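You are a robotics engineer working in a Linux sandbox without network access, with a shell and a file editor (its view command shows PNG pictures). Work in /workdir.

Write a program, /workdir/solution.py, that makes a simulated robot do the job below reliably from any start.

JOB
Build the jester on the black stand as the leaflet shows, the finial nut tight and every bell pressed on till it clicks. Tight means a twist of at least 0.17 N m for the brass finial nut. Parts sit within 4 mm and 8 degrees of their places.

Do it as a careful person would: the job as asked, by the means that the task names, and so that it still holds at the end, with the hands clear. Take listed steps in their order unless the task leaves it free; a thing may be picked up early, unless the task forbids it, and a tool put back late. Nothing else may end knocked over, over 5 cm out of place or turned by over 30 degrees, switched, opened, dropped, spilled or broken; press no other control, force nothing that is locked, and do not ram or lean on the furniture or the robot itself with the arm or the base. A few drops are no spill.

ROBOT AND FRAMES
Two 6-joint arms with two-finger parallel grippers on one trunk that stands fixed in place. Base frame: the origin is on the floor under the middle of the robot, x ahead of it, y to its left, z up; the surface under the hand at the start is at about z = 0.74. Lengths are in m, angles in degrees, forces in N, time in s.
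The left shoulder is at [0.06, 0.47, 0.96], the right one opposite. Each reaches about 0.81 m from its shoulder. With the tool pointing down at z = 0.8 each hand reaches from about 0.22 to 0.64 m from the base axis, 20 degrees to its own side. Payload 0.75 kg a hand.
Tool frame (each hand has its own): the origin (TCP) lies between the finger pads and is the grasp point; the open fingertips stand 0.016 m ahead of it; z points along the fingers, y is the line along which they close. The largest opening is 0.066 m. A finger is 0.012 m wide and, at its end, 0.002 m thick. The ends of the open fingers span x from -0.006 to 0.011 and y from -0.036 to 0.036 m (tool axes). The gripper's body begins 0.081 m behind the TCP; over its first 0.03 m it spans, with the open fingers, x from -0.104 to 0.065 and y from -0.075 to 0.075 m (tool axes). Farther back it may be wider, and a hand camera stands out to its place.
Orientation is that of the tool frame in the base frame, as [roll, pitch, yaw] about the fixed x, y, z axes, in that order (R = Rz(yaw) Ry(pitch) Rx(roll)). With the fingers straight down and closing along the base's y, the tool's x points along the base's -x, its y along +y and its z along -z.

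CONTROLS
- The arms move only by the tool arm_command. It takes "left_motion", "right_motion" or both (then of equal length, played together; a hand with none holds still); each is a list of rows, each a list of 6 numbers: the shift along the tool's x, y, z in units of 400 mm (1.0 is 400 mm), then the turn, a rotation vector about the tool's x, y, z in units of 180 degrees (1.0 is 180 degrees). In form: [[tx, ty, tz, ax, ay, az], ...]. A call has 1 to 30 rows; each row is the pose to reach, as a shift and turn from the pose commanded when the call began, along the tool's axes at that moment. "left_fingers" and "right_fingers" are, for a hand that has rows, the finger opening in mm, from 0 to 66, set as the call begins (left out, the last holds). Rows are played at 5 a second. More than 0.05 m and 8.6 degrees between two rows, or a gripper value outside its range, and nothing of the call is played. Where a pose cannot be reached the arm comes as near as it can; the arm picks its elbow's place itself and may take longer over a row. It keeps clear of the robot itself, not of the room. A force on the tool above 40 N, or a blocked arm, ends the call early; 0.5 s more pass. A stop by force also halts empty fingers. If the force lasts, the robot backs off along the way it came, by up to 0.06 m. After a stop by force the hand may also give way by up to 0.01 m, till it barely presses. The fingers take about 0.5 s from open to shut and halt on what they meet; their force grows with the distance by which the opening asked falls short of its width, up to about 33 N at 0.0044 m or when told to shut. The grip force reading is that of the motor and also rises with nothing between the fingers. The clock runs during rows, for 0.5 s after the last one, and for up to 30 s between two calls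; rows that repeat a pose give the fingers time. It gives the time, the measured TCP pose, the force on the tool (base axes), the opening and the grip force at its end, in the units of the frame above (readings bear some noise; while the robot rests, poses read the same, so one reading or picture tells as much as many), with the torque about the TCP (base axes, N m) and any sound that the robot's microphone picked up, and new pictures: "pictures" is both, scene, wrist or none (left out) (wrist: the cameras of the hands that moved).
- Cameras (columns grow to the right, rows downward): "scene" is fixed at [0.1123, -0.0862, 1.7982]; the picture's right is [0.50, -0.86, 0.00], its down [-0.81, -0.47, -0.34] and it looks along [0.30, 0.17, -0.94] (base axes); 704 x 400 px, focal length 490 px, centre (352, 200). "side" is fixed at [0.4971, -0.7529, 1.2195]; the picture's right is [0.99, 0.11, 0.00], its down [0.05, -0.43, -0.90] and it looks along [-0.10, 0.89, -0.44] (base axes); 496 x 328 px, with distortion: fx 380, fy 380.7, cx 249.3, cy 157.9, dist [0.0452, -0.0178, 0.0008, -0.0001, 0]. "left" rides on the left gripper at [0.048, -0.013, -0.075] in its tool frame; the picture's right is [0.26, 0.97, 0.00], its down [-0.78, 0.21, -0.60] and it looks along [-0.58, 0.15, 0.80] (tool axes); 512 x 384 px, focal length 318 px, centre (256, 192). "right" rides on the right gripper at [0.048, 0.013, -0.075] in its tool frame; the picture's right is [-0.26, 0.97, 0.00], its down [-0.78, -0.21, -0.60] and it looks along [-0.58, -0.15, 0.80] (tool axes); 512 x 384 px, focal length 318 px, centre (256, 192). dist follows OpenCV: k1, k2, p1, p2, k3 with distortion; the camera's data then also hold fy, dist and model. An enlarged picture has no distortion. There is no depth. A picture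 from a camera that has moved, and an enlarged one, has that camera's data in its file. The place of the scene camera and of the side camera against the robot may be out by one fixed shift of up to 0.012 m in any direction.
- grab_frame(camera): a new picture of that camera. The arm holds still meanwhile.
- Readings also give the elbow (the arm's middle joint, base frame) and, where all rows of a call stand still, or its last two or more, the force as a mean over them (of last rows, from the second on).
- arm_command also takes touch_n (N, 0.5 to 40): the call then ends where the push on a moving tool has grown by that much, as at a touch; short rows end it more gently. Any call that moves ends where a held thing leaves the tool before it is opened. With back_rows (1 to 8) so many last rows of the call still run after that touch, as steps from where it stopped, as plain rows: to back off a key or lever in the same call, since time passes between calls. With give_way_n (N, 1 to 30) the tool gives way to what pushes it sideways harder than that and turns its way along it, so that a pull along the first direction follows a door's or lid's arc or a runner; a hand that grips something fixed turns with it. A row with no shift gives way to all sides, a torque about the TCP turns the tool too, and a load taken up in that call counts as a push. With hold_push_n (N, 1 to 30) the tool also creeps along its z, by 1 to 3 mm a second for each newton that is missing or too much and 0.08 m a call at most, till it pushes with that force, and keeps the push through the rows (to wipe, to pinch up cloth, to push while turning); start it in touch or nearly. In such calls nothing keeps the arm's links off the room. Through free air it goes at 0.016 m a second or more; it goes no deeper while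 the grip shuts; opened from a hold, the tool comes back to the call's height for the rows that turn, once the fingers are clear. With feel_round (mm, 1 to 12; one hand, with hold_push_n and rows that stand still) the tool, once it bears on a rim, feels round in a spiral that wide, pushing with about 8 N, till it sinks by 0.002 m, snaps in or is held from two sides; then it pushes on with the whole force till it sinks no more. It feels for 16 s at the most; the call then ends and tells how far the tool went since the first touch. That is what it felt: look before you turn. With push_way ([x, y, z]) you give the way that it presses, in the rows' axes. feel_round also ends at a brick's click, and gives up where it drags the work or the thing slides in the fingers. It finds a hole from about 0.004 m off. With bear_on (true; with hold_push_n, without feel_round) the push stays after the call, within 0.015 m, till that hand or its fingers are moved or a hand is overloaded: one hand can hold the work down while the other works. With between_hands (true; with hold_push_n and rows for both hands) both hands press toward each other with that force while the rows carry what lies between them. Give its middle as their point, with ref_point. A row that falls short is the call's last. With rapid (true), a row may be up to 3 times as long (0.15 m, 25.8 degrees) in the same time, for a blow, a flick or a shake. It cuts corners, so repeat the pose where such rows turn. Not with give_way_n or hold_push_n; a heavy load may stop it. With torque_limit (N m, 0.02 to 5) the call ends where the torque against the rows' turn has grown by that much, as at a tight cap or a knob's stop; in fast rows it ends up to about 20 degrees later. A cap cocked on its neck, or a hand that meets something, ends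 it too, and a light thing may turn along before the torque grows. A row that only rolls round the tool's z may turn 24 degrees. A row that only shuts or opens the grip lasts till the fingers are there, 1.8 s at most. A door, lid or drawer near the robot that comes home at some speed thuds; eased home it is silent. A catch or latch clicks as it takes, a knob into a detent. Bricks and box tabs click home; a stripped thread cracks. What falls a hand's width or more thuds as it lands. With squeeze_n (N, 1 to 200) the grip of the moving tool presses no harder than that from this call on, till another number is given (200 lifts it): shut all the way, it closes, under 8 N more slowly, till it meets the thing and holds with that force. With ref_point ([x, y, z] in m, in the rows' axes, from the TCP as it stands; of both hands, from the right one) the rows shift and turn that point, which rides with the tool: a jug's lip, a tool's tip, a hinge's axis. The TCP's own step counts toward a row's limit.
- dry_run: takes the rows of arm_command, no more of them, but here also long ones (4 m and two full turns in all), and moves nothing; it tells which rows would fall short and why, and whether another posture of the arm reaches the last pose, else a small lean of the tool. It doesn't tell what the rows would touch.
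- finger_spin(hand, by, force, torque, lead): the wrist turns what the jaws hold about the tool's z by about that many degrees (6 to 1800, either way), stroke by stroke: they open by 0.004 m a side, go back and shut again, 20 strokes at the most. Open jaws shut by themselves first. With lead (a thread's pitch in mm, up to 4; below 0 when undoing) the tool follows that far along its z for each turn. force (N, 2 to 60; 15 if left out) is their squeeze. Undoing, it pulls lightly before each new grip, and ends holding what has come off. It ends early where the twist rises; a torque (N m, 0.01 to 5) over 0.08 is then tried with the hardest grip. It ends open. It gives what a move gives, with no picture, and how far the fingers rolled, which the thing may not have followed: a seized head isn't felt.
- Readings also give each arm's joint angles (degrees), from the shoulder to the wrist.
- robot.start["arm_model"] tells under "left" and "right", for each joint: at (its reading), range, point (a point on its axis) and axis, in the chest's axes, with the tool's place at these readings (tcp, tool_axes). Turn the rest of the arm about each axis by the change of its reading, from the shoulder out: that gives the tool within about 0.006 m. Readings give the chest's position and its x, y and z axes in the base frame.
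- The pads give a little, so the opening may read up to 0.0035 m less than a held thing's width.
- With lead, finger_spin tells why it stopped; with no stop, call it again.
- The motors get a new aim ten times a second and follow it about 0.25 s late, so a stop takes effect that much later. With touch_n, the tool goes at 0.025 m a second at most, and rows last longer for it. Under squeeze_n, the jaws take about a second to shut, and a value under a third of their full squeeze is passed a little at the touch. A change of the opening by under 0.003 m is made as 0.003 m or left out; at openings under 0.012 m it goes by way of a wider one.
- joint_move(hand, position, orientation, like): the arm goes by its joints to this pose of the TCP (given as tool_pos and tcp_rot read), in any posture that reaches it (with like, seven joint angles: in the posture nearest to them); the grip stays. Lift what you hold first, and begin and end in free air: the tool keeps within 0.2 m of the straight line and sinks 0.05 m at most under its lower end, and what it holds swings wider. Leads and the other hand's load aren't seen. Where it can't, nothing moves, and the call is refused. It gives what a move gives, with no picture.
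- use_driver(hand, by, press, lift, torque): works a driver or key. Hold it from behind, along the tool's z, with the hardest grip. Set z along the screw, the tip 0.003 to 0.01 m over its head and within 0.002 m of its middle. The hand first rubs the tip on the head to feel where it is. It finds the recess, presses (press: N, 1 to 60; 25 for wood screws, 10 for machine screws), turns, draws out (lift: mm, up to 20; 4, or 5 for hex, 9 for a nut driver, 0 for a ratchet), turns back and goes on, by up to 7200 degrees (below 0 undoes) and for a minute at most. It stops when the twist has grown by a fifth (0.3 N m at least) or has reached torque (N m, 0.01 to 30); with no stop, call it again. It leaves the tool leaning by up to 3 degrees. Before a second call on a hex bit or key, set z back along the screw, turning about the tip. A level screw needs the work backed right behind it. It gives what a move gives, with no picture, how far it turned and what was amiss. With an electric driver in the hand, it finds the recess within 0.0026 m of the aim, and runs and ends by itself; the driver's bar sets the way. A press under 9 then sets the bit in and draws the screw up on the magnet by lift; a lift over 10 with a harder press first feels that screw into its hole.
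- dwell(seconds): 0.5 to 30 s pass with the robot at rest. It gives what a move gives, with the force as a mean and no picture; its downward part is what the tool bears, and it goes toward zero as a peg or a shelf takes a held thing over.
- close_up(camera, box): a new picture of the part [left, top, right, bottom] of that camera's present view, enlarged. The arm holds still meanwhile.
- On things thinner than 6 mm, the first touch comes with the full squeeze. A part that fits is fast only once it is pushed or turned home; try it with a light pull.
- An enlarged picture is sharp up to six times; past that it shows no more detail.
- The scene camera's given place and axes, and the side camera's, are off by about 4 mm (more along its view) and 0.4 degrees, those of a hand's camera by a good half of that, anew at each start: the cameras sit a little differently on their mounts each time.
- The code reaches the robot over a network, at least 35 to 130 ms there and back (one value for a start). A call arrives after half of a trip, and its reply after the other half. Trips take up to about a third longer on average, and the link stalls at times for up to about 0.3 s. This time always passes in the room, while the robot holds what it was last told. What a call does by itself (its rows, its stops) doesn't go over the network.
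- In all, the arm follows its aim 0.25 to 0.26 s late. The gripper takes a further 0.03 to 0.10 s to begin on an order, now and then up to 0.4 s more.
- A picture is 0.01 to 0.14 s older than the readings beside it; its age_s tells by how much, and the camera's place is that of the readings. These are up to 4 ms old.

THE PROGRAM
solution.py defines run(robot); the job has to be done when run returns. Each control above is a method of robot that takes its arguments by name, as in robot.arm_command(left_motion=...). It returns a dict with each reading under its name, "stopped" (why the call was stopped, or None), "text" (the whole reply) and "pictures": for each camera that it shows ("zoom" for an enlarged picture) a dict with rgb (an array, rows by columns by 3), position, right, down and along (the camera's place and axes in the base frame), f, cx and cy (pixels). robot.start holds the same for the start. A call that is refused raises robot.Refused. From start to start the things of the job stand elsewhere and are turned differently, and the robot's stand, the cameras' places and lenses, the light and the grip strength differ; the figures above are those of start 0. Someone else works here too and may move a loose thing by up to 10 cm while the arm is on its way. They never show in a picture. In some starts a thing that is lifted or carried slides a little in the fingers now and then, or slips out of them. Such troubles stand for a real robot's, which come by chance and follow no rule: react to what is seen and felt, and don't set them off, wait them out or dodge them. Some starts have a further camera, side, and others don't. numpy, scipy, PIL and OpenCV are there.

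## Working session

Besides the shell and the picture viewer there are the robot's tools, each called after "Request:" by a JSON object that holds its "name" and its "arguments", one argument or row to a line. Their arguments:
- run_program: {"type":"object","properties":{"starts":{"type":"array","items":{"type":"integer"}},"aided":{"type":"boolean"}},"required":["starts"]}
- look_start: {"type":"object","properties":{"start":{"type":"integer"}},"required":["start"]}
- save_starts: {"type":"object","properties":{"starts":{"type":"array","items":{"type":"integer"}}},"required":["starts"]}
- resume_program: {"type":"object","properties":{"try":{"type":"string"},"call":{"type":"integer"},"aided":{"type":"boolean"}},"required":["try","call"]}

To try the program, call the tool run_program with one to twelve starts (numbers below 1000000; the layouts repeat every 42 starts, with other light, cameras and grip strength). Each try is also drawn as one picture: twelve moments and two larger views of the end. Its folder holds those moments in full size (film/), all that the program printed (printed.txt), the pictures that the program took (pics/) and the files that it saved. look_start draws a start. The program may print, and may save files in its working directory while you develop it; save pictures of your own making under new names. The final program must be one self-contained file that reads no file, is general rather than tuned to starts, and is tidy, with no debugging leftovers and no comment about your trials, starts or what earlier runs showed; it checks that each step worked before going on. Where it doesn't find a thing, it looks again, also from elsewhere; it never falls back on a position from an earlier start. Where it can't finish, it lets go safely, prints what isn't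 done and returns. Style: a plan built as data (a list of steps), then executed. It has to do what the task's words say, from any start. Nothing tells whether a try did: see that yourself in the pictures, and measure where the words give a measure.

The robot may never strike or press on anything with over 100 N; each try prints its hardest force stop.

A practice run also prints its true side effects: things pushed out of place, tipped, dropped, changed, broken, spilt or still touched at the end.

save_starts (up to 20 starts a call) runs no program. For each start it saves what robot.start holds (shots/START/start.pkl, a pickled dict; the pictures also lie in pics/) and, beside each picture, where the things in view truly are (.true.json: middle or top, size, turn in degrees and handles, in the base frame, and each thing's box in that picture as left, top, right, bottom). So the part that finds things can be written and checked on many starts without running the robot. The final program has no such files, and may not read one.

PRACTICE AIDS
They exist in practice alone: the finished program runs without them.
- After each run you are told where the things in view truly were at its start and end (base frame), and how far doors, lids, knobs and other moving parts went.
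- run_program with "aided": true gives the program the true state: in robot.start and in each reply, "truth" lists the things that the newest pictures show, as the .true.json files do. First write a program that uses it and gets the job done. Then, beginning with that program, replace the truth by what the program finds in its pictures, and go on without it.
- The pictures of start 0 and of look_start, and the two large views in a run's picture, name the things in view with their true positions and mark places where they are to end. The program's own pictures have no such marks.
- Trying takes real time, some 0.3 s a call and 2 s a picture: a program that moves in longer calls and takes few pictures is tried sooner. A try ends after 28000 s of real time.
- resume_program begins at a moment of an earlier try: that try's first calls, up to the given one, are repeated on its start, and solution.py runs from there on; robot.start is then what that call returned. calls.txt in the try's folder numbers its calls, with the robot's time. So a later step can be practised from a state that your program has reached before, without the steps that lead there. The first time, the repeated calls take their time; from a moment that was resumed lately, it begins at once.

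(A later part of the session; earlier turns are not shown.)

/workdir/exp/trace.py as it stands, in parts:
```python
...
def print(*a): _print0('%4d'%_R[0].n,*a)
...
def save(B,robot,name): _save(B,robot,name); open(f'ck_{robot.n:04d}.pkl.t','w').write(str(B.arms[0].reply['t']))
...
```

```bash
cd /workdir && cat src/n_plan.py && cat src/l_fitting.py
```

```text
# ---------------------------------------------------------------- the plan

@dataclass
class Place:
    """A seat for a kind of thing in its host's frame; entry: the height over it at which the two first meet."""
    kind: Kind
    host: Kind
    seat: np.ndarray
    entry: float
    fasten: object = slide_home

    @property
    def tip(self):
        """The point of the thing that meets its host first."""
        return -TENON * MM * Z * (self.kind in HORNS)

    @property
    def mouth(self):
        """The point of the host that the tip meets."""
        return carry(self.seat, self.tip + self.entry * Z)

    @property
    def rise(self):
        return self.entry + 0.018

    @property
    def turns(self):
        return self.seat @ spins(max(self.kind.symmetry, STAND.symmetry * (self.host is STAND)))

    @property
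    def slant(self):
        """The sideways share of the push on a bell, which keeps its host from tipping."""
        return -unit(self.mouth)[2] * unit(self.mouth) * [1, 1, 0] * (self.kind in BELLS)

    def holds(self, bench, arm, thing, grasps, host):
        return Holds(bench, arm, thing, grasps, host.pose @ self.turns, self.rise, swing(host.pose, self.slant))


@dataclass
class Step:
    words: str
    action: object
    places: list


def on_post(kind, height):
    return [Place(kind, STAND, shift(height * MM * Z), (POST_TOP - height) * MM)]


def loose(bench, kind, place):
    """A loose thing of a kind: the one that is at the place already, or else the handiest."""
    if bench.misses(kind):
        look_for(bench, kind)
    return min((thing for thing in bench.those(kind) if not thing.host), key=lambda thing: (
        norm(origin(thing.pose) - place) > 0.015,
        thing.tries + norm(thing.middle - bench.nearest_arm(thing.middle).chain.shoulder)))


def measure_stand(bench):
    """Finds out how the square post is turned."""
    stand = loose(bench, STAND, origin(bench.mat))
    try:
        sight_host(bench, bench.nearest_arm(stand.middle), stand, 0.14 * Z)
    except Setback:
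        bench.forget(stand)
        raise


def clear_space(bench, place, stand):
    """Moves aside the small things that the ruff would cover, unless that proves too hard."""
    def is_covered(thing):
        skin = carry(inverse(stand.pose) @ thing.pose, thing.kind.shape.skin)
        return thing.kind.lean > 90 and norm(skin[:, :2], axis=1).min() < place.kind.shape.radius + 8 * MM

    for thing in list(filter(is_covered, bench.things)) * (bench.setbacks < 4):
        inspect(bench, thing)
        if is_covered(thing):
            relay(bench, thing)


def is_filled(bench, place, host):
    """Whether a place has its thing, be it one that was lost over it."""
    thing = Thing(place.kind, host.pose @ place.seat, host, place.seat)
    if any(other.host and norm(other.middle - thing.middle) < 0.015 for other in bench.those(place.kind)):
        return True
    lost = [phantom for phantom in bench.lost(place.kind) if norm(origin(phantom.pose - thing.pose)[:2]) < 0.04]
    if not lost or not bench.misses(place.kind):
        return False
    arm = bench.nearest_arm(thing.middle)
    bench.things.append(thing)
    try:
        sight_host(bench, arm, host, place.mouth)
        seated = is_seated(bench, arm, thing, host, place.seat)
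    finally:
        bench.things.remove(thing)
    if seated:
        bench.phantoms.remove(lost[-1])
        bench.things.append(Thing(place.kind, thing.pose, None if place.kind in BELLS else host, place.seat))
    return seated and place.kind not in BELLS


def fit_one(bench, place, host):
    """Fetches one thing, fastens it in its place and makes sure that it is there."""
    if is_filled(bench, place, host):
        return
    thing = loose(bench, place.kind, origin(host.pose @ place.seat))
    thing.tries += 1
    arm = fetch(bench, thing, place, host)
    guide = Guide(bench, arm, place, host)
    guide.line_up()
    try:
        place.fasten(guide)
    finally:
        if thing.kind in BELLS and bench.clicked:
            arm.held, thing.host, thing.pose = None, host, guide.seat
    arm.ease()
    let_go(arm)
    if not thing.host and not is_seated(bench, arm, thing, host, place.seat):
        raise Setback('the %s is not in its place' % thing.kind.name)
    thing.host = host


PLAN = [
    Step('clear the space round the stand', clear_space, on_post(RUFF, 38)),
    Step('put the ruff on the post', fit_one, on_post(RUFF, 38)),
    Step('press the silver bells on the ruff', fit_one,
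         [Place(SILVER_BELL, RUFF, shift(at * MM), PIN_LENGTH * MM, click_on) for at in RUFF_PINS]),
    Step('put the frill on the post', fit_one, on_post(FRILL, 54)),
    Step('put the head on the post', fit_one, on_post(HEAD, 67)),
    Step('put the crown on the post', fit_one, on_post(CROWN, 123)),
    Step('set the nut on the thread', fit_one, [Place(NUT, CROWN, shift(28 * MM * Z), 5 * MM, set_on_thread)]),
    Step('screw the nut tight', screw_tight, [Place(NUT, CROWN, shift(22 * MM * Z), 6 * MM)]),
    Step('stand the horns in the crown', fit_one,
         [Place(kind, CROWN, spin @ shift(CROWN_HOLE * MM), TENON * MM) for kind, spin in zip(HORNS * 2, spins(4))]),
    Step('press the gold bells on the horns', fit_one,
         [Place(GOLD_BELL, horn, shift(HORN_PIN * MM), PIN_LENGTH * MM, click_on) for horn in HORNS]),
]


def free_hands(bench):
    """After a setback: backs off, and sets down what is still held."""
    for arm in sorted(bench.arms, key=lambda arm: bool(arm.held)):
        arm.fingers(0 if arm.held else None)
        if arm.held and arm.is_empty:
            bench.forget(arm.held)
            arm.held = None
        if arm.held:
            lift_off(bench, arm)
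            with contextlib.suppress(Setback):
                check_grip(bench, arm)
            set_down(bench, arm)
        elif Room(bench, arm).clearance(arm.q, arm.width) < 0.012:
            let_go(arm)
        arm.take_aim()


def stand_back(bench):
    free_hands(bench)
    for arm in bench.arms:
        bench.park(arm)


def persist(bench, action, *arguments, tries=12):
    """Does something, starting afresh with free hands after each setback; tells whether it got done."""
    for bench.setbacks in range(tries):
        try:
            if bench.setbacks:
                free_hands(bench)
            action(bench, *arguments)
            return True
        except (Setback, bench.robot.Refused) as setback:
            print('Setback:', setback)
    return False


def carry_out(bench, step):
    """Fills a step's places, the farthest first, as the nearer things would be in the way."""
    shoulder = bench.nearest_arm(bench.those(STAND)[0].middle).chain.shoulder
    jobs = [(place, host) for place in step.places for host in bench.those(place.host)]
    jobs.sort(key=lambda job: -norm(origin(job[1].pose @ job[0].seat) - shoulder))
    return all(persist(bench, step.action, *job) for job in jobs)


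def run(robot):
    bench, to_do = Bench(robot), list(PLAN)
    if persist(bench, survey, tries=2) and persist(bench, measure_stand):
        while to_do and carry_out(bench, to_do[0]):
            print('Done:', to_do.pop(0).words)
    persist(bench, stand_back, tries=3)
    for step in to_do:
        print('Not done:', step.words)


# ---------------------------------------------------------------- measuring what is built

def follow_host(bench, host, pictures):
    """Notes where whole pictures show a built thing; tells whether they do."""
    tilt = 0 if host.kind is STAND else 2
    freedom = free([2.5 * MM, 2.5 * MM, tilt * MM], [tilt, tilt, 2 * tilt], about=host.middle - origin(host.pose))
    seen = bench.refit(host, freedom, pictures)
    if seen.share > 0.45 * host.kind.clarity:
        bench.follow(host, seen.pose)
    return seen.share > 0.45 * host.kind.clarity


def likeliest_pose(search, stand, built):
    """The pose of the stand, near the supposed one, at which the paints of what is built get most votes."""
    points, paints = [], []
    for thing in built:
        shape = thing.kind.shape
        shown = (shape.paints == thing.kind.paint) & (shape.normals[:, 2] > -0.3)
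        points.extend(carry(inverse(stand.pose) @ thing.pose, thinned(shape.skin[shown[shape.skin_faces]], 9 * MM)))
        paints += [thing.kind.paint] * (len(points) - len(paints))
    weights = np.where(np.equal(paints, DARK), 0.3, 1)

    def best_of(poses):
        marks = sum(np.maximum(votes, 0) @ weights for _, votes in search.poll(paints, carry(poses, points)))
        return -marks.max(), poses[marks.argmax()]

    pose = stand.pose
    for steps in (np.arange(-130, 131, 10) * MM, np.arange(-14, 15, 2) * MM):
        poses = shift(lattice(steps, steps, [0])) @ pose
        pose = cheapest(best_of(poses @ spin) for spin in turn(Z, np.arange(-45, 45, 5) * DEG))[1]
    return pose


def find_stand(bench, arm):
    """Looks from afar for the stand with all that is on it."""
    bench.reseat()
    stand = bench.those(STAND)[0]
    before, built = stand.pose, [thing for thing in bench.things if thing.host or thing is stand]
    base = next((thing for thing in built if thing.kind is RUFF), stand)
    others = [thing for thing in bench.things if thing not in built]
    search = Search(bench, bench.views(arm, base, 30, radius=0.22)[0], others)
    bench.move(stand, likeliest_pose(search, stand, built))
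    pictures = bench.views(arm, base, 42)[1]
    for _ in range(2):
        seen = bench.refit(base, free([3 * MM, 3 * MM, 0], [0, 0, 4 * (base is not stand)]), pictures)
        bench.move(stand, seen.pose @ inverse(base.pose) @ stand.pose)
    if seen.share < 0.45 * base.kind.clarity:
        bench.move(stand, before)
    follow_face(bench, arm)


def follow_face(bench, arm):
    """Settles by the head's white half, if that is on, which of its four ways the stand is turned."""
    for head in [head for head in bench.those(HEAD) if head.host]:
        lights, whites = [], []
        for picture in bench.views(arm, head, 45, radius=0.07)[0]:
            uv = picture.pixels(4)
            faces = np.array([nearest_faces(picture, [(HEAD.shape, pose)], uv) for pose in head.pose @ spins(4)])
            seen = faces[0, 0] < nearest_faces(picture, bench.bodies(head) + picture.hands, uv)[0]
            lights.extend(sample(picture.rgb, uv).min(1)[seen])
            whites.extend(faces[:, 1, seen].T == WHITE)
        bench.move(head.host, head.host.pose @ spins(4)[np.argmax((lights - np.mean(lights)) @ whites)])


def sight_host(bench, arm, host, mouth):
    """Measures where a built thing is, above all round its point that is to take the next one."""
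    kind = host.kind
    for _ in range(2):
        point = carry(host.pose, mouth)
        whole, close = bench.views(arm, host, 42, point, 0.03 if kind is STAND else 0.022)
        if not follow_host(bench, host, whole):
            find_stand(bench, arm)
        if norm(carry(host.pose, mouth) - point) < 8 * MM:
            break
    seen = bench.refit(host, free([1.2 * MM, 1.2 * MM, 0.7 * MM], [0, 0, 2]), close)
    if kind in (STAND, CROWN):
        starts = host.pose @ turn(Z, np.arange(-40, 41, 10) * DEG)
        seen = seen.or_else(bench.refit(host, free([1.5 * MM, 1.5 * MM, 0.7 * MM], [0, 0, 5]), close, starts), 1.05)
    if seen.share < 0.4 * kind.clarity:
        bench.reseat()
        raise Setback('the %s is not where it was' % kind.name)
    bench.follow(host, seen.pose)


def is_seated(bench, arm, thing, host, seat):
    """Looks whether a thing is on its seat; notes its pose if it is near."""
    thing.pose = host.pose @ seat
    whole, close = bench.views(arm, thing, 45)
    follow_host(bench, host, whole)
    thing.pose = seat = host.pose @ seat
    seen = bench.refit(thing, free([1.5 * MM, 1.5 * MM, 3 * MM], 3, about=thing.middle - origin(seat)), close)
    off = gap(seat, seen.pose) * np.r_[[1] * 5, thing.kind.symmetry != ROUND]
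    thing.pose = seen.pose
    return seen.share > 0.45 * thing.kind.clarity and norm(off[:3]) < 3.5 * MM and norm(off[3:]) < 10 * DEG


# ---------------------------------------------------------------- fitting things on

HOVER = 0.012
STEADY_SLANT = 0.2
WRIGGLES = np.array([4 * Z, -4 * Z, 3 * X, 3 * Y, -3 * X, -3 * Y, 8 * Z, -8 * Z]) * DEG


def align(bench, picture, thing, least):
    """Shifts a picture's camera so that it shows a thing where that is known to be; tells whether it shows it."""
    picture.slack, picture.doubt = EXACT, 3 * MM
    seen = bench.refit(thing, free([2 * MM, 2 * MM, 0], 0, picture.pose), [picture], shape=SLIT_BELLS.get(thing.kind))
    picture.pose = shift(origin(thing.pose - seen.pose)) @ picture.pose
    return seen.share > least * thing.kind.clarity and seen.length > 0.015


class Guide:
    """Moves a held thing along the vertical through its seat; heights count from there."""

    def __init__(self, bench, arm, place, host):
        self.bench, self.arm, self.thing, self.place, self.host = bench, arm, arm.held, place, host
        self.offset, self.twist = np.zeros(3), np.zeros(3)
        self.vantages = []
        self.first_grip = self.lined_grip = arm.grip
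        self.host_at_rest = host.pose
        bench.sounds.clear()

    @property
    def seat(self):
        return self.host.pose @ self.thing.seat

    @property
    def point(self):
        return carry(self.arm.grip, self.place.tip)

    @property
    def miss(self):
        return carry(self.arm.pose, self.point) - carry(self.seat, self.place.tip)

    @property
    def height(self):
        return self.miss[2]

    @property
    def is_astray(self):
        """Whether the thing has slid off beside a small seat."""
        return self.host.kind is not STAND and norm(self.miss[:2]) > 10 * MM

    @property
    def is_deep(self):
        """Whether the thing is so far on that it may be let go."""
        return self.bench.clicked or self.height < min(self.place.entry - 8 * MM, 0.03) and not self.is_astray

    @property
    def slip(self):
        """How far the thing has tipped in the fingers since it was lined up."""
        return norm(self.arm.grip[:3, 2] - self.lined_grip[:3, 2])

    @property
    def creep(self):
        """How far the thing has slid in the fingers since it was taken."""
        return carry(self.arm.grip - self.first_grip, self.thing.kind.shape.middle)

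    @property
    def is_awry(self):
        """Whether a push might drive the thing out of the fingers."""
        return abs(self.creep[0]) > 2.5 * MM or abs(self.creep[2]) > 7 * MM

    def tool(self, height):
        tip = nudged(self.seat @ shift(self.place.tip), np.r_[self.offset + height * Z, self.twist])
        spin = rotvec_of(inverse(self.arm.grip) @ self.lined_grip)[2] * (self.thing.kind.symmetry == ROUND)
        return tip @ shift(-self.place.tip) @ inverse(self.arm.grip @ turn(Z, spin))

    def line_up(self):
        """Brings the thing over its seat, and for a small seat the other hand's camera beside it."""
        bench, arm, place, host = self.bench, self.arm, self.place, self.host
        cost, seat = place.holds(bench, arm, self.thing, present_grasp(arm), host).best(0)
        if cost == np.inf or self.thing.kind in BELLS and arm.grip[2, 2] > -0.5:
            raise Setback('the %s cannot be seated as it is held' % self.thing.kind.name)
        if self.thing.kind is HEAD:
            host.pose = seat @ inverse(place.seat)
        self.thing.seat, self.lined_grip = inverse(host.pose) @ seat, arm.grip
        bench.make_way_for(arm)
        bench.travel(arm, arm.chain.joints(self.tool(place.rise)))
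        arm.settle(self.tool(place.entry + HOVER), -Z, self.point, 0.8 * MM)
        self.choose_vantages()
        self.take_bearings()

    def choose_vantages(self):
        """Finds postures from which the other hand's camera sees a small seat from new sides."""
        other, mouth = self.bench.other(self.arm), carry(self.host.pose, self.place.mouth)
        self.vantages, camera = [], self.arm.pose @ self.arm.chain.lens
        with contextlib.suppress(Setback):
            for aside in (90, 65)[:(self.host.kind is not STAND) + (self.thing.kind in HORNS)]:
                ways = swing(tool_axes(azimuth(mouth - origin(camera)) + np.array([-aside, aside]) * DEG, 59 * DEG), Z)
                self.vantages.append(self.bench.vantage(other, [self.host, self.thing], ways, mouth + 8 * MM * Z, 0.018))
                camera = other.chain.predict(self.vantages[-1])[0]

    def side_views(self):
        """The other hand's pictures of the seat that show the thing too."""
        other, pictures = self.bench.other(self.arm), []
        for posture in sorted(self.vantages, key=lambda q: norm(q - other.goal)):
            with contextlib.suppress(NoWay):
                if norm(posture - other.goal) > DEG:
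                    self.bench.view(other, posture)
                pictures.append(self.bench.shoot(other, carry(self.host.pose, self.place.mouth) + HOVER * Z, 0.03))
        return [picture for picture in pictures if align(self.bench, picture, self.thing, 0.3)]

    def take_bearings(self):
        """Sees how the thing sits in the fingers, and just where its seat is from there."""
        bench, arm, host = self.bench, self.arm, self.host
        mouth, held = carry(host.pose, self.place.mouth), check_grip(bench, arm)
        pictures = [bench.shoot(arm) if host.kind is STAND else bench.shoot(arm, mouth, 0.022)]
        pictures[0].slack = EXACT
        sides = self.side_views()
        if sides:
            for side in sides:
                side.slack = MM
            fit_grip(bench, arm, [held] + sides)
            pictures += [side for side in sides if align(bench, side, self.thing, 0.4)]
        seen = bench.refit(host, free([1.2 * MM, 1.2 * MM, 0.9 * MM], [0, 0, 1]), pictures)
        if self.thing.kind in BELLS:
            starts = shift([-8 * MM * Z, -4 * MM * Z, 0 * Z, 4 * MM * Z, self.miss]) @ host.pose
            freedom = free([MM, MM, 2 * MM], 2, about=mouth - origin(host.pose))
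            seen = seen.or_else(bench.refit(host, freedom, pictures, starts), 1.5)
        if host.kind is CROWN:
            starts = host.pose @ turn(Z, np.arange(-16, 17, 8) * DEG)
            seen = seen.or_else(bench.refit(host, free([3 * MM, 3 * MM, MM], [0, 0, 4]), pictures, starts), 1.1)
        dangles = carry(seen.pose - self.host_at_rest, self.place.mouth)[2] > 6 * MM
        if seen.share > 0.5 * host.kind.clarity and host.kind is not STAND and not dangles:
            bench.follow(host, seen.pose)
        elif seen.share < 0.25 * host.kind.clarity and seen.length > 0.05 * seen.share:
            raise Setback('the %s has moved' % host.kind.name)

    def press(self, force):
        self.arm.exert(self.arm.q, self.point, np.outer([-force] * 3, Z))

    def wriggle(self):
        """Turns the caught thing this way and that under a push; stays at a turn that lets it sink, if one does."""
        arm, height, twist = self.arm, self.height, self.twist
        self.offset = self.miss * [1, 1, 0]
        for self.twist in np.r_[twist + WRIGGLES, [twist]]:
            arm.play(arm.led(arm.line(self.tool(height)), arm.load(self.point, -8 * Z)))
            if self.height < height - 2 * MM:
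                return True
        return False

    def urge(self, goal, forces):
        for force in forces:
            self.press(force)
            if self.height < goal + 1.4 * MM or self.bench.clicked or self.is_astray:
                return True
        return False

    def sink(self, height, stride):
        """Goes down stride by stride, pressing and wriggling where the thing hangs back; False if it is held up."""
        goal, gentle = self.height, (5, 8) if self.thing.kind in (NUT, *HORNS) else (6, 11)
        while goal > height and not self.is_astray:
            goal = max(height, min(goal, self.height) - stride)
            self.arm.glide(self.tool(goal), max(2 * MM, stride / 5))
            if self.height > goal + 2.5 * MM and not self.urge(goal, gentle):
                caught = self.height < self.place.entry - 4 * MM
                if caught and self.wriggle():
                    goal = self.height
                elif not (self.is_deep and self.urge(goal, (18, 25))):
                    return False
        return not self.is_astray

    def lift(self):
        self.arm.ease()
        self.arm.slide((self.place.entry + HOVER - self.height) * Z, 3 * MM)
        self.arm.take_aim()
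        self.twist = np.zeros(3)
        self.take_bearings()

    def enter(self):
        """Gets the thing started: where it lands on the rim, it is lifted and tried at the next likeliest place."""
        entry, places = self.place.entry, lattice(*[np.arange(-4, 4.1, 0.25) * MM] * 2, [0])
        belief = np.exp(-dot(places, places) / (2 * (1.3 * MM) ** 2))
        for _ in range(10):
            if self.slip > 8 * DEG:
                self.line_up()
                continue
            self.offset = places[belief.argmax()]
            self.arm.settle(self.tool(entry + 4 * MM), -Z, self.point)
            if self.sink(max(0, entry - 22 * MM), 10 * MM if entry < 8 * MM else 7 * MM) or self.is_deep:
                return
            for tried in (self.offset, self.miss):
                belief *= 1 - 0.65 * np.exp(-(norm((places - tried)[:, :2], axis=1) / (1.1 * MM)) ** 4)
            self.lift()
        raise Setback('the %s does not go on' % self.thing.kind.name)


def slide_home(guide):
    guide.enter()
    if not guide.sink(0, 15 * MM) and not guide.is_deep:
        raise Setback('the %s jams' % guide.thing.kind.name)
    for force in (6, 12):
        guide.press(force)


def set_on_thread(guide):
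    """Sets the nut on the tip of the thread, till the cameras show it resting there squarely."""
    for _ in range(4):
        guide.enter()
        guide.press(7)
        guide.take_bearings()
        if guide.height < 3 * MM and norm(guide.miss[:2]) < 2 * MM and guide.slip < 8 * DEG:
            return guide.press(10)
        guide.lift()
    raise Setback('the nut does not sit on the thread')


def press_bell(guide, hardest):
    """Presses ever harder, aslant and tipping along with the host, till the bell clicks or slips."""
    bench, arm, start, creep = guide.bench, guide.arm, guide.arm.pose, guide.creep
    pinch, slant = carry(start, PINCH), swing(guide.host.pose, guide.place.slant)
    lever = pinch - origin(guide.host.pose)
    slant /= max(1, norm(np.cross(slant, start[:3, 1])) / STEADY_SLANT)
    for force in range(7, hardest + 1, 3):
        moved = carry(arm.pose, PINCH) - pinch
        way = ramp(moved @ unit(slant), 3 * MM, 0.5 * MM) * slant - Z
        tool = frame(np.cross(lever, moved) / dot(lever, lever), pinch + moved * Z) @ shift(-pinch) @ start
        arm.exert(arm.chain.joints(tool), PINCH, np.outer([force] * 3, way))
        if not bench.clicked and force > 7:
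            check_grip(bench, arm)
        sunk = (pinch - carry(arm.pose, PINCH))[2] > 12 * MM
        if bench.clicked or sunk or guide.slip > 16 * DEG or guide.is_awry or norm(guide.creep - creep) > 3 * MM:
            return


def press_home(guide, attempt):
    """Presses a bell up to three times, as long as the cameras show it square on its pin."""
    for hardest in (19, 25, 31):
        guide.take_bearings()
        centred = norm(guide.miss[:2]) < (1.3 + 0.4 * attempt) * MM and guide.slip < 10 * DEG
        if not centred or guide.is_awry or guide.height > guide.place.entry + (1 + attempt) * MM:
            return
        caught = guide.height < 3 * MM
        press_bell(guide, hardest)
        if guide.bench.clicked or not caught or guide.slip > 10 * DEG:
            return
        guide.arm.glide(guide.tool(MM), 2 * MM)


def click_on(guide):
    for attempt in range(5):
        guide.enter()
        if not guide.bench.clicked:
            press_home(guide, attempt)
        if guide.bench.clicked:
            return
        guide.lift()
        if guide.is_awry:
            break
    raise Setback('the %s does not click' % guide.thing.kind.name)
```

```bash
cd /workdir && ls runs/045_start22 | grep -v '^x\|^ck' ; ls runs/045_start22/film; ls runs/045_start22/pics | head -8; ls runs/045_start22/pics | wc -l; grep -n "def reseat" -A14 src/g_bench.py; grep -n "def follow" -A16 src/g_bench.py;  grep -n "def move" -A12 src/g_bench.py
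```

```text
arms.txt
calls.txt
film
film.png
log.txt
pics
printed.txt
solution.py
00_0s.png
01_74s.png
02_188s.png
03_365s.png
04_712s.png
05_978s.png
06_1493s.png
07_2046s.png
08_2672s.png
09_3130s.png
10_3657s.png
11_4238s.png
000_left.json
000_left.png
000_right.json
000_right.png
000_scene.json
000_scene.png
000_side.json
000_side.png
1142
126:    def reseat(self):
127-        """Takes all built things to be just on their seats again, as single sightings may have led astray."""
128-        for thing in self.things:
129-            if thing.host:
130-                self.move(thing, thing.host.pose @ thing.seat)
131-
132-    def bodies(self, *without):
133-        return [thing.body for thing in self.things if thing not in without]
134-
135-    def on_mat(self, points, margin=0.):
136-        return (abs(carry(inverse(self.mat), points)[..., :2]) < MAT_HALF - margin).all(-1)
137-
138-    def floor(self, points):
139-        """The height of the arms' feet, of the robot's own bench, of the mat or of the table."""
140-        x, y = points[..., 0], abs(points[..., 1]) - self.arms[0].chain.shoulder[1]
120:    def follow(self, thing, pose):
121-        """Notes a built thing's new pose; if it is on the post, the stand has gone along."""
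122-        if thing.host and thing.host.kind is STAND:
123-            self.move(thing.host, shift(origin(pose - thing.pose) * [1, 1, 0]) @ thing.host.pose)
124-        self.move(thing, pose)
125-
126-    def reseat(self):
127-        """Takes all built things to be just on their seats again, as single sightings may have led astray."""
128-        for thing in self.things:
129-            if thing.host:
130-                self.move(thing, thing.host.pose @ thing.seat)
131-
132-    def bodies(self, *without):
133-        return [thing.body for thing in self.things if thing not in without]
134-
135-    def on_mat(self, points, margin=0.):
136-        return (abs(carry(inverse(self.mat), points)[..., :2]) < MAT_HALF - margin).all(-1)
38:        def moved(q, level=0., drawn_in=0., step=0 * Z):
39-            pose = chain.tool(q, true=False) @ shift(step)
40-            inward = unit((chain.shoulder - origin(pose)) * [1, 1, 0])
41-            lifted = shift(max(level - pose[2, 3], 0) * Z + drawn_in * inward) @ pose
42-            return np.clip(chain.read_joints(lifted), *JOINT_LIMITS)
43-
44-        @functools.lru_cache(None)
45-        def is_free(a, b, margin):
46-            steps = arm.paced(np.array([a, b]), 0.015, 5 * DEG)
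47-            for some in (steps[::-5], steps):
48-                travelled = abs((some[:, None] - ends) * [0.5, 0.5, 0.35, 0.15, 0.2, 0.03]).max(-1)
49-                if (self.clearance(some, width, True) < np.minimum(margin, (end_rooms + 0.25 * travelled).min(1))).any():
50-                    return False
--
113:    def move(self, thing, pose):
114-        """Notes a thing's new pose; what is fitted on it goes along."""
115-        for other in self.things:
116-            if other.host is thing:
117-                self.move(other, pose @ inverse(thing.pose) @ other.pose)
118-        thing.pose = pose
119-
120-    def follow(self, thing, pose):
121-        """Notes a built thing's new pose; if it is on the post, the stand has gone along."""
122-        if thing.host and thing.host.kind is STAND:
123-            self.move(thing.host, shift(origin(pose - thing.pose) * [1, 1, 0]) @ thing.host.pose)
124-        self.move(thing, pose)
125-
```

View /workdir/runs/045_start22/film.png

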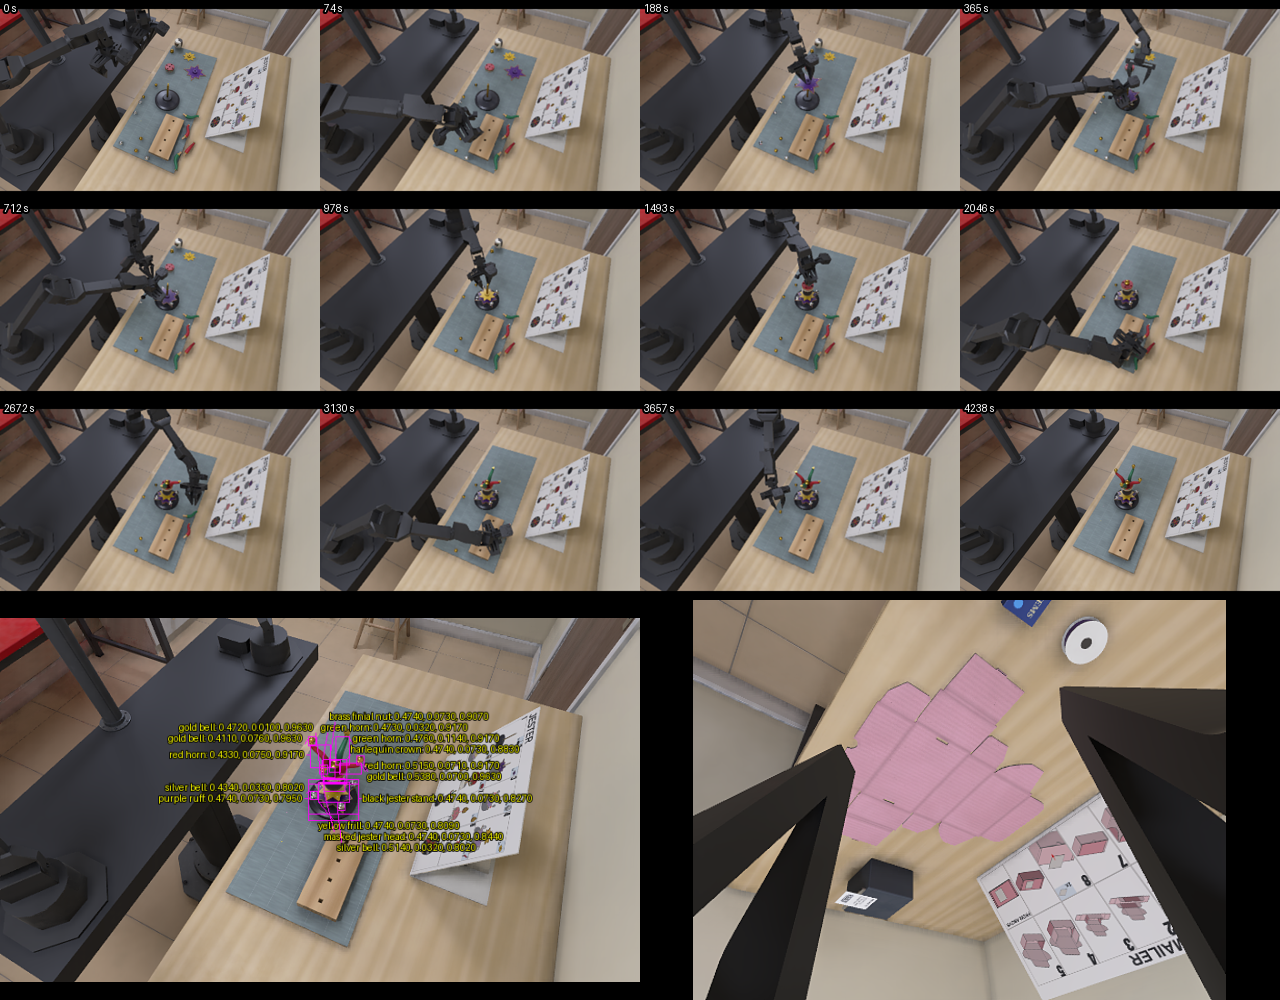

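```bash
cd /workdir && ls runs/045_start22/pics | grep png | tail -40 | tr '\n' ' '; echo; grep -n "head\|Done\|crown" runs/045_start22/log.txt | cut -c1-170 | head -70
```

```text
770_left.png 771_zoom.png 775_left.png 776_zoom.png 779_left.png 780_zoom.png 783_left.png 784_zoom.png 787_left.png 788_zoom.png 792_left.png 793_zoom.png 804_zoom.png 813_zoom.png 814_zoom.png 817_right.png 818_zoom.png 826_zoom.png 827_zoom.png 828_zoom.png 838_left.png 839_zoom.png 842_left.png 843_zoom.png 848_left.png 849_zoom.png 853_left.png 854_zoom.png 859_zoom.png 871_zoom.png 884_zoom.png 895_zoom.png 906_zoom.png 916_zoom.png 928_zoom.png 939_zoom.png 952_zoom.png 964_zoom.png 973_zoom.png 985_zoom.png 
6:  61 Done: clear the space round the stand
31: 129 Done: put the ruff on the post
282: 509 Done: press the silver bells on the ruff
304: 584 Done: put the frill on the post
305: 584 FIT head t 992 real 1046
306: 592    inspect head 0.68 [376.3 515.5 777.1] moved 1.2 tilt 0 #148
310: 600   take left head cost 0.1 w 56/66 lean 15 tilt 0 [-0.8 -1.4 25.2]
311: 605    reach_for head 0.63 [-0.1 -0.0 -0.1 -0.0 -0.0 0.5] #152
324: 651    is_seated head 0.61 [-0.1 -0.1 0.3 -0.0 -0.1 -0.4] #157
325: 652 CHECKPOINT 652 head
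326: 652 Done: put the head on the post
327: 652 FIT crown t 1112 real 1138
328: 660    inspect crown 0.38 [402.2 298.9 759.9] moved 1.6 tilt 0 #158
332: 668   take left crown cost 0.1 w 60/66 lean 15 tilt 0 [0.5 -0.5 9.2]
333: 673    reach_for crown 0.33 [-0.4 -0.2 0.2 -0.4 0.3 -0.0] #162
345: 714    is_seated crown 0.56 [0.5 -0.3 -0.3 -0.1 -0.1 -0.1] #167
346: 715 CHECKPOINT 715 crown
347: 715 Done: put the crown on the post
350: 731    follow_host crown 0.40 [0.1 0.3 -0.1 0.1 0.2 -0.0] #169
351: 731    sight_host crown 0.57 [0.0 0.0 -0.0 -0.0 -0.0 0.0] #170
352: 731    sight_host crown 0.58 [0.1 -0.0 -0.1 -0.0 0.0 0.0] #171
361: 760    take_bearings crown 0.59 [-0.7 0.6 0.2 -0.0 0.0 -0.0] #176
362: 760    take_bearings crown 0.60 [-0.7 0.6 0.2 0.0 -0.0 -0.0] #177
370: 770    take_bearings crown 0.52 [0.1 -0.6 -0.3 0.0 0.0 -0.2] #180
371: 770    take_bearings crown 0.53 [0.1 -0.6 -0.3 0.0 -0.0 -0.2] #181
374: 785    follow_host crown 0.32 [0.2 -0.2 -0.3 -0.3 -0.1 0.0] #182
377: 786 Done: set the nut on the thread
379: 795    follow_host crown 0.48 [0.4 -0.6 0.5 0.1 0.0 -0.1] #184
380: 795    sight_host crown 0.63 [-0.2 0.3 0.4 0.0 -0.0 0.1] #185
381: 795    sight_host crown 0.63 [-0.3 0.3 0.4 0.0 0.0 0.1] #186
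383: 800    look 180 lean 7 h 5.42 turned -0.2 yaw 91.2 [481.8 72.3 899.9] TRUE nut nan crown nan stand nan #188
385: 812    look 180 lean 7 h 5.20 turned 0.5 yaw 90.7 [482.4 71.8 899.7] TRUE nut nan crown nan stand nan #190
387: 824    look 180 lean 7 h 4.66 turned -0.0 yaw 90.8 [482.2 71.8 899.1] TRUE nut nan crown nan stand nan #192
389: 835    look 180 lean 7 h 4.16 turned -0.0 yaw 90.8 [482.2 71.8 898.6] TRUE nut nan crown nan stand nan #194
391: 846    look 180 lean 7 h 3.90 turned 0.1 yaw 90.7 [482.0 72.1 898.4] TRUE nut nan crown nan stand nan #196
393: 855    look 180 lean 7 h 2.94 turned 0.6 yaw 90.1 [481.5 72.6 897.4] TRUE nut nan crown nan stand nan #198
395: 867    look 180 lean 7 h 2.21 turned -0.3 yaw 90.3 [481.5 72.4 896.7] TRUE nut nan crown nan stand nan #200
397: 878    look 180 lean 7 h 2.32 turned -0.1 yaw 90.4 [481.3 72.4 896.8] TRUE nut nan crown nan stand nan #202
399: 890    look 180 lean 7 h 1.79 turned 0.1 yaw 90.3 [480.9 72.1 896.3] TRUE nut nan crown nan stand nan #204
401: 902    look 180 lean 7 h 0.92 turned 0.2 yaw 90.1 [480.1 72.6 895.4] TRUE nut nan crown nan stand nan #206
403: 911    look 180 lean 7 h 0.70 turned -0.0 yaw 90.2 [480.1 72.4 895.2] TRUE nut nan crown nan stand nan #208
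405: 922    look 180 lean 7 h 0.47 turned -0.0 yaw 90.2 [480.0 72.7 894.9] TRUE nut nan crown nan stand nan #210
409: 967    look 180 lean 7 h 0.57 turned 0.0 yaw 90.1 [479.9 72.6 895.0] TRUE nut nan crown nan stand nan #212
412: 990    look 180 lean 7 h 0.00 turned 0.1 yaw 90.1 [479.6 73.0 894.5] TRUE nut nan crown nan stand nan #214
415:1013    look 180 lean 7 h 0.41 turned -0.5 yaw 90.6 [479.3 73.2 894.9] TRUE nut nan crown nan stand nan #216
418:1039    look 180 lean 7 h -0.13 turned -0.1 yaw 90.7 [479.1 73.6 894.3] TRUE nut nan crown nan stand nan #218
421:1065    look 180 lean 7 h 0.60 turned 0.1 yaw 90.6 [478.9 73.7 895.1] TRUE nut nan crown nan stand nan #220
424:1091    look 180 lean 7 h -0.13 turned 0.0 yaw 90.5 [478.7 73.6 894.3] TRUE nut nan crown nan stand nan #222
427:1117    look 180 lean 7 h 0.04 turned 0.2 yaw 90.3 [478.4 73.9 894.5] TRUE nut nan crown nan stand nan #224
430:1142    look 180 lean 7 h -0.04 turned 1.9 yaw 88.3 [478.4 73.8 894.4] TRUE nut nan crown nan stand nan #226
433:1166    look 180 lean 7 h -0.38 turned 0.7 yaw 87.6 [478.1 74.1 894.1] TRUE nut nan crown nan stand nan #228
436:1192    look 180 lean 7 h -0.43 turned 0.4 yaw 87.2 [477.6 74.1 894.0] TRUE nut nan crown nan stand nan #230
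440:1205 Done: screw the nut tight
452:1251    follow_host crown 0.40 [0.1 -1.4 -0.7 0.1 0.3 0.1] #236
453:1251    sight_host crown 0.56 [-0.1 0.0 0.1 0.0 0.0 0.0] #237
454:1251    sight_host crown 0.57 [-0.1 0.0 0.1 -0.0 0.0 0.0] #238
471:1308    take_bearings crown 0.58 [-0.0 0.7 0.4 0.0 -0.0 -0.0] #246
472:1308    take_bearings crown 0.58 [-0.0 0.7 0.4 -0.0 0.0 -0.1] #247
483:1326    take_bearings crown 0.59 [0.2 -0.0 0.0 -0.0 0.0 -0.1] #250
484:1326    take_bearings crown 0.59 [0.2 -0.1 -0.0 0.0 -0.0 -0.0] #251
490:1350    follow_host crown 0.28 [0.2 -0.3 -0.5 0.2 0.1 -0.5] #252
503:1402    follow_host crown 0.38 [0.4 -0.2 -0.1 -0.5 -0.0 0.0] #259
504:1402    sight_host crown 0.63 [-0.2 0.1 0.0 0.0 -0.0 0.2] #260
505:1402    sight_host crown 0.64 [-0.1 0.1 0.1 -0.0 -0.1 0.2] #261
522:1459    take_bearings crown 0.60 [-0.8 1.4 0.7 0.0 0.0 -0.2] #269
523:1459    take_bearings crown 0.60 [-0.8 1.4 0.7 0.0 0.0 -0.1] #270
529:1485    follow_host crown 0.29 [0.7 -1.3 -0.7 -0.4 0.0 -0.3] #271
564:1641    follow_host crown 0.30 [-0.3 -0.0 -0.1 0.8 0.0 0.1] #285
565:1641    sight_host crown 0.58 [-0.0 0.1 0.0 0.0 -0.0 0.1] #286
566:1641    sight_host crown 0.58 [-0.1 0.0 0.0 -0.0 0.0 0.1] #287
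```

```bash
cd /workdir && cat > lastpics.py <<'EOF'
import sys, glob, re, os
from PIL import Image
import numpy as np
run, n = sys.argv[1], int(sys.argv[2])
fs = sorted(glob.glob('runs/%s/pics/*.png' % run), key=lambda f: int(os.path.basename(f).split('_')[0]))
fs = [f for f in fs if 'left' in f or 'right' in f][-n:]
ims = [Image.open(f).convert('RGB').resize((512, 384)) for f in fs]
cols = 3
W = Image.new('RGB', (512 * cols, 384 * ((len(ims) + cols - 1) // cols)))
for i, im in enumerate(ims):
    W.paste(im, (512 * (i % cols), 384 * (i // cols)))
W.save('v/a.png'); print([os.path.basename(f) for f in fs])
EOF
python3 lastpics.py 045_start22 9
```

```text
['2289_left.png', '2294_left.png', '2319_right.png', '2340_right.png', '2344_right.png', '2351_left.png', '2355_left.png', '2360_left.png', '2382_right.png']
```

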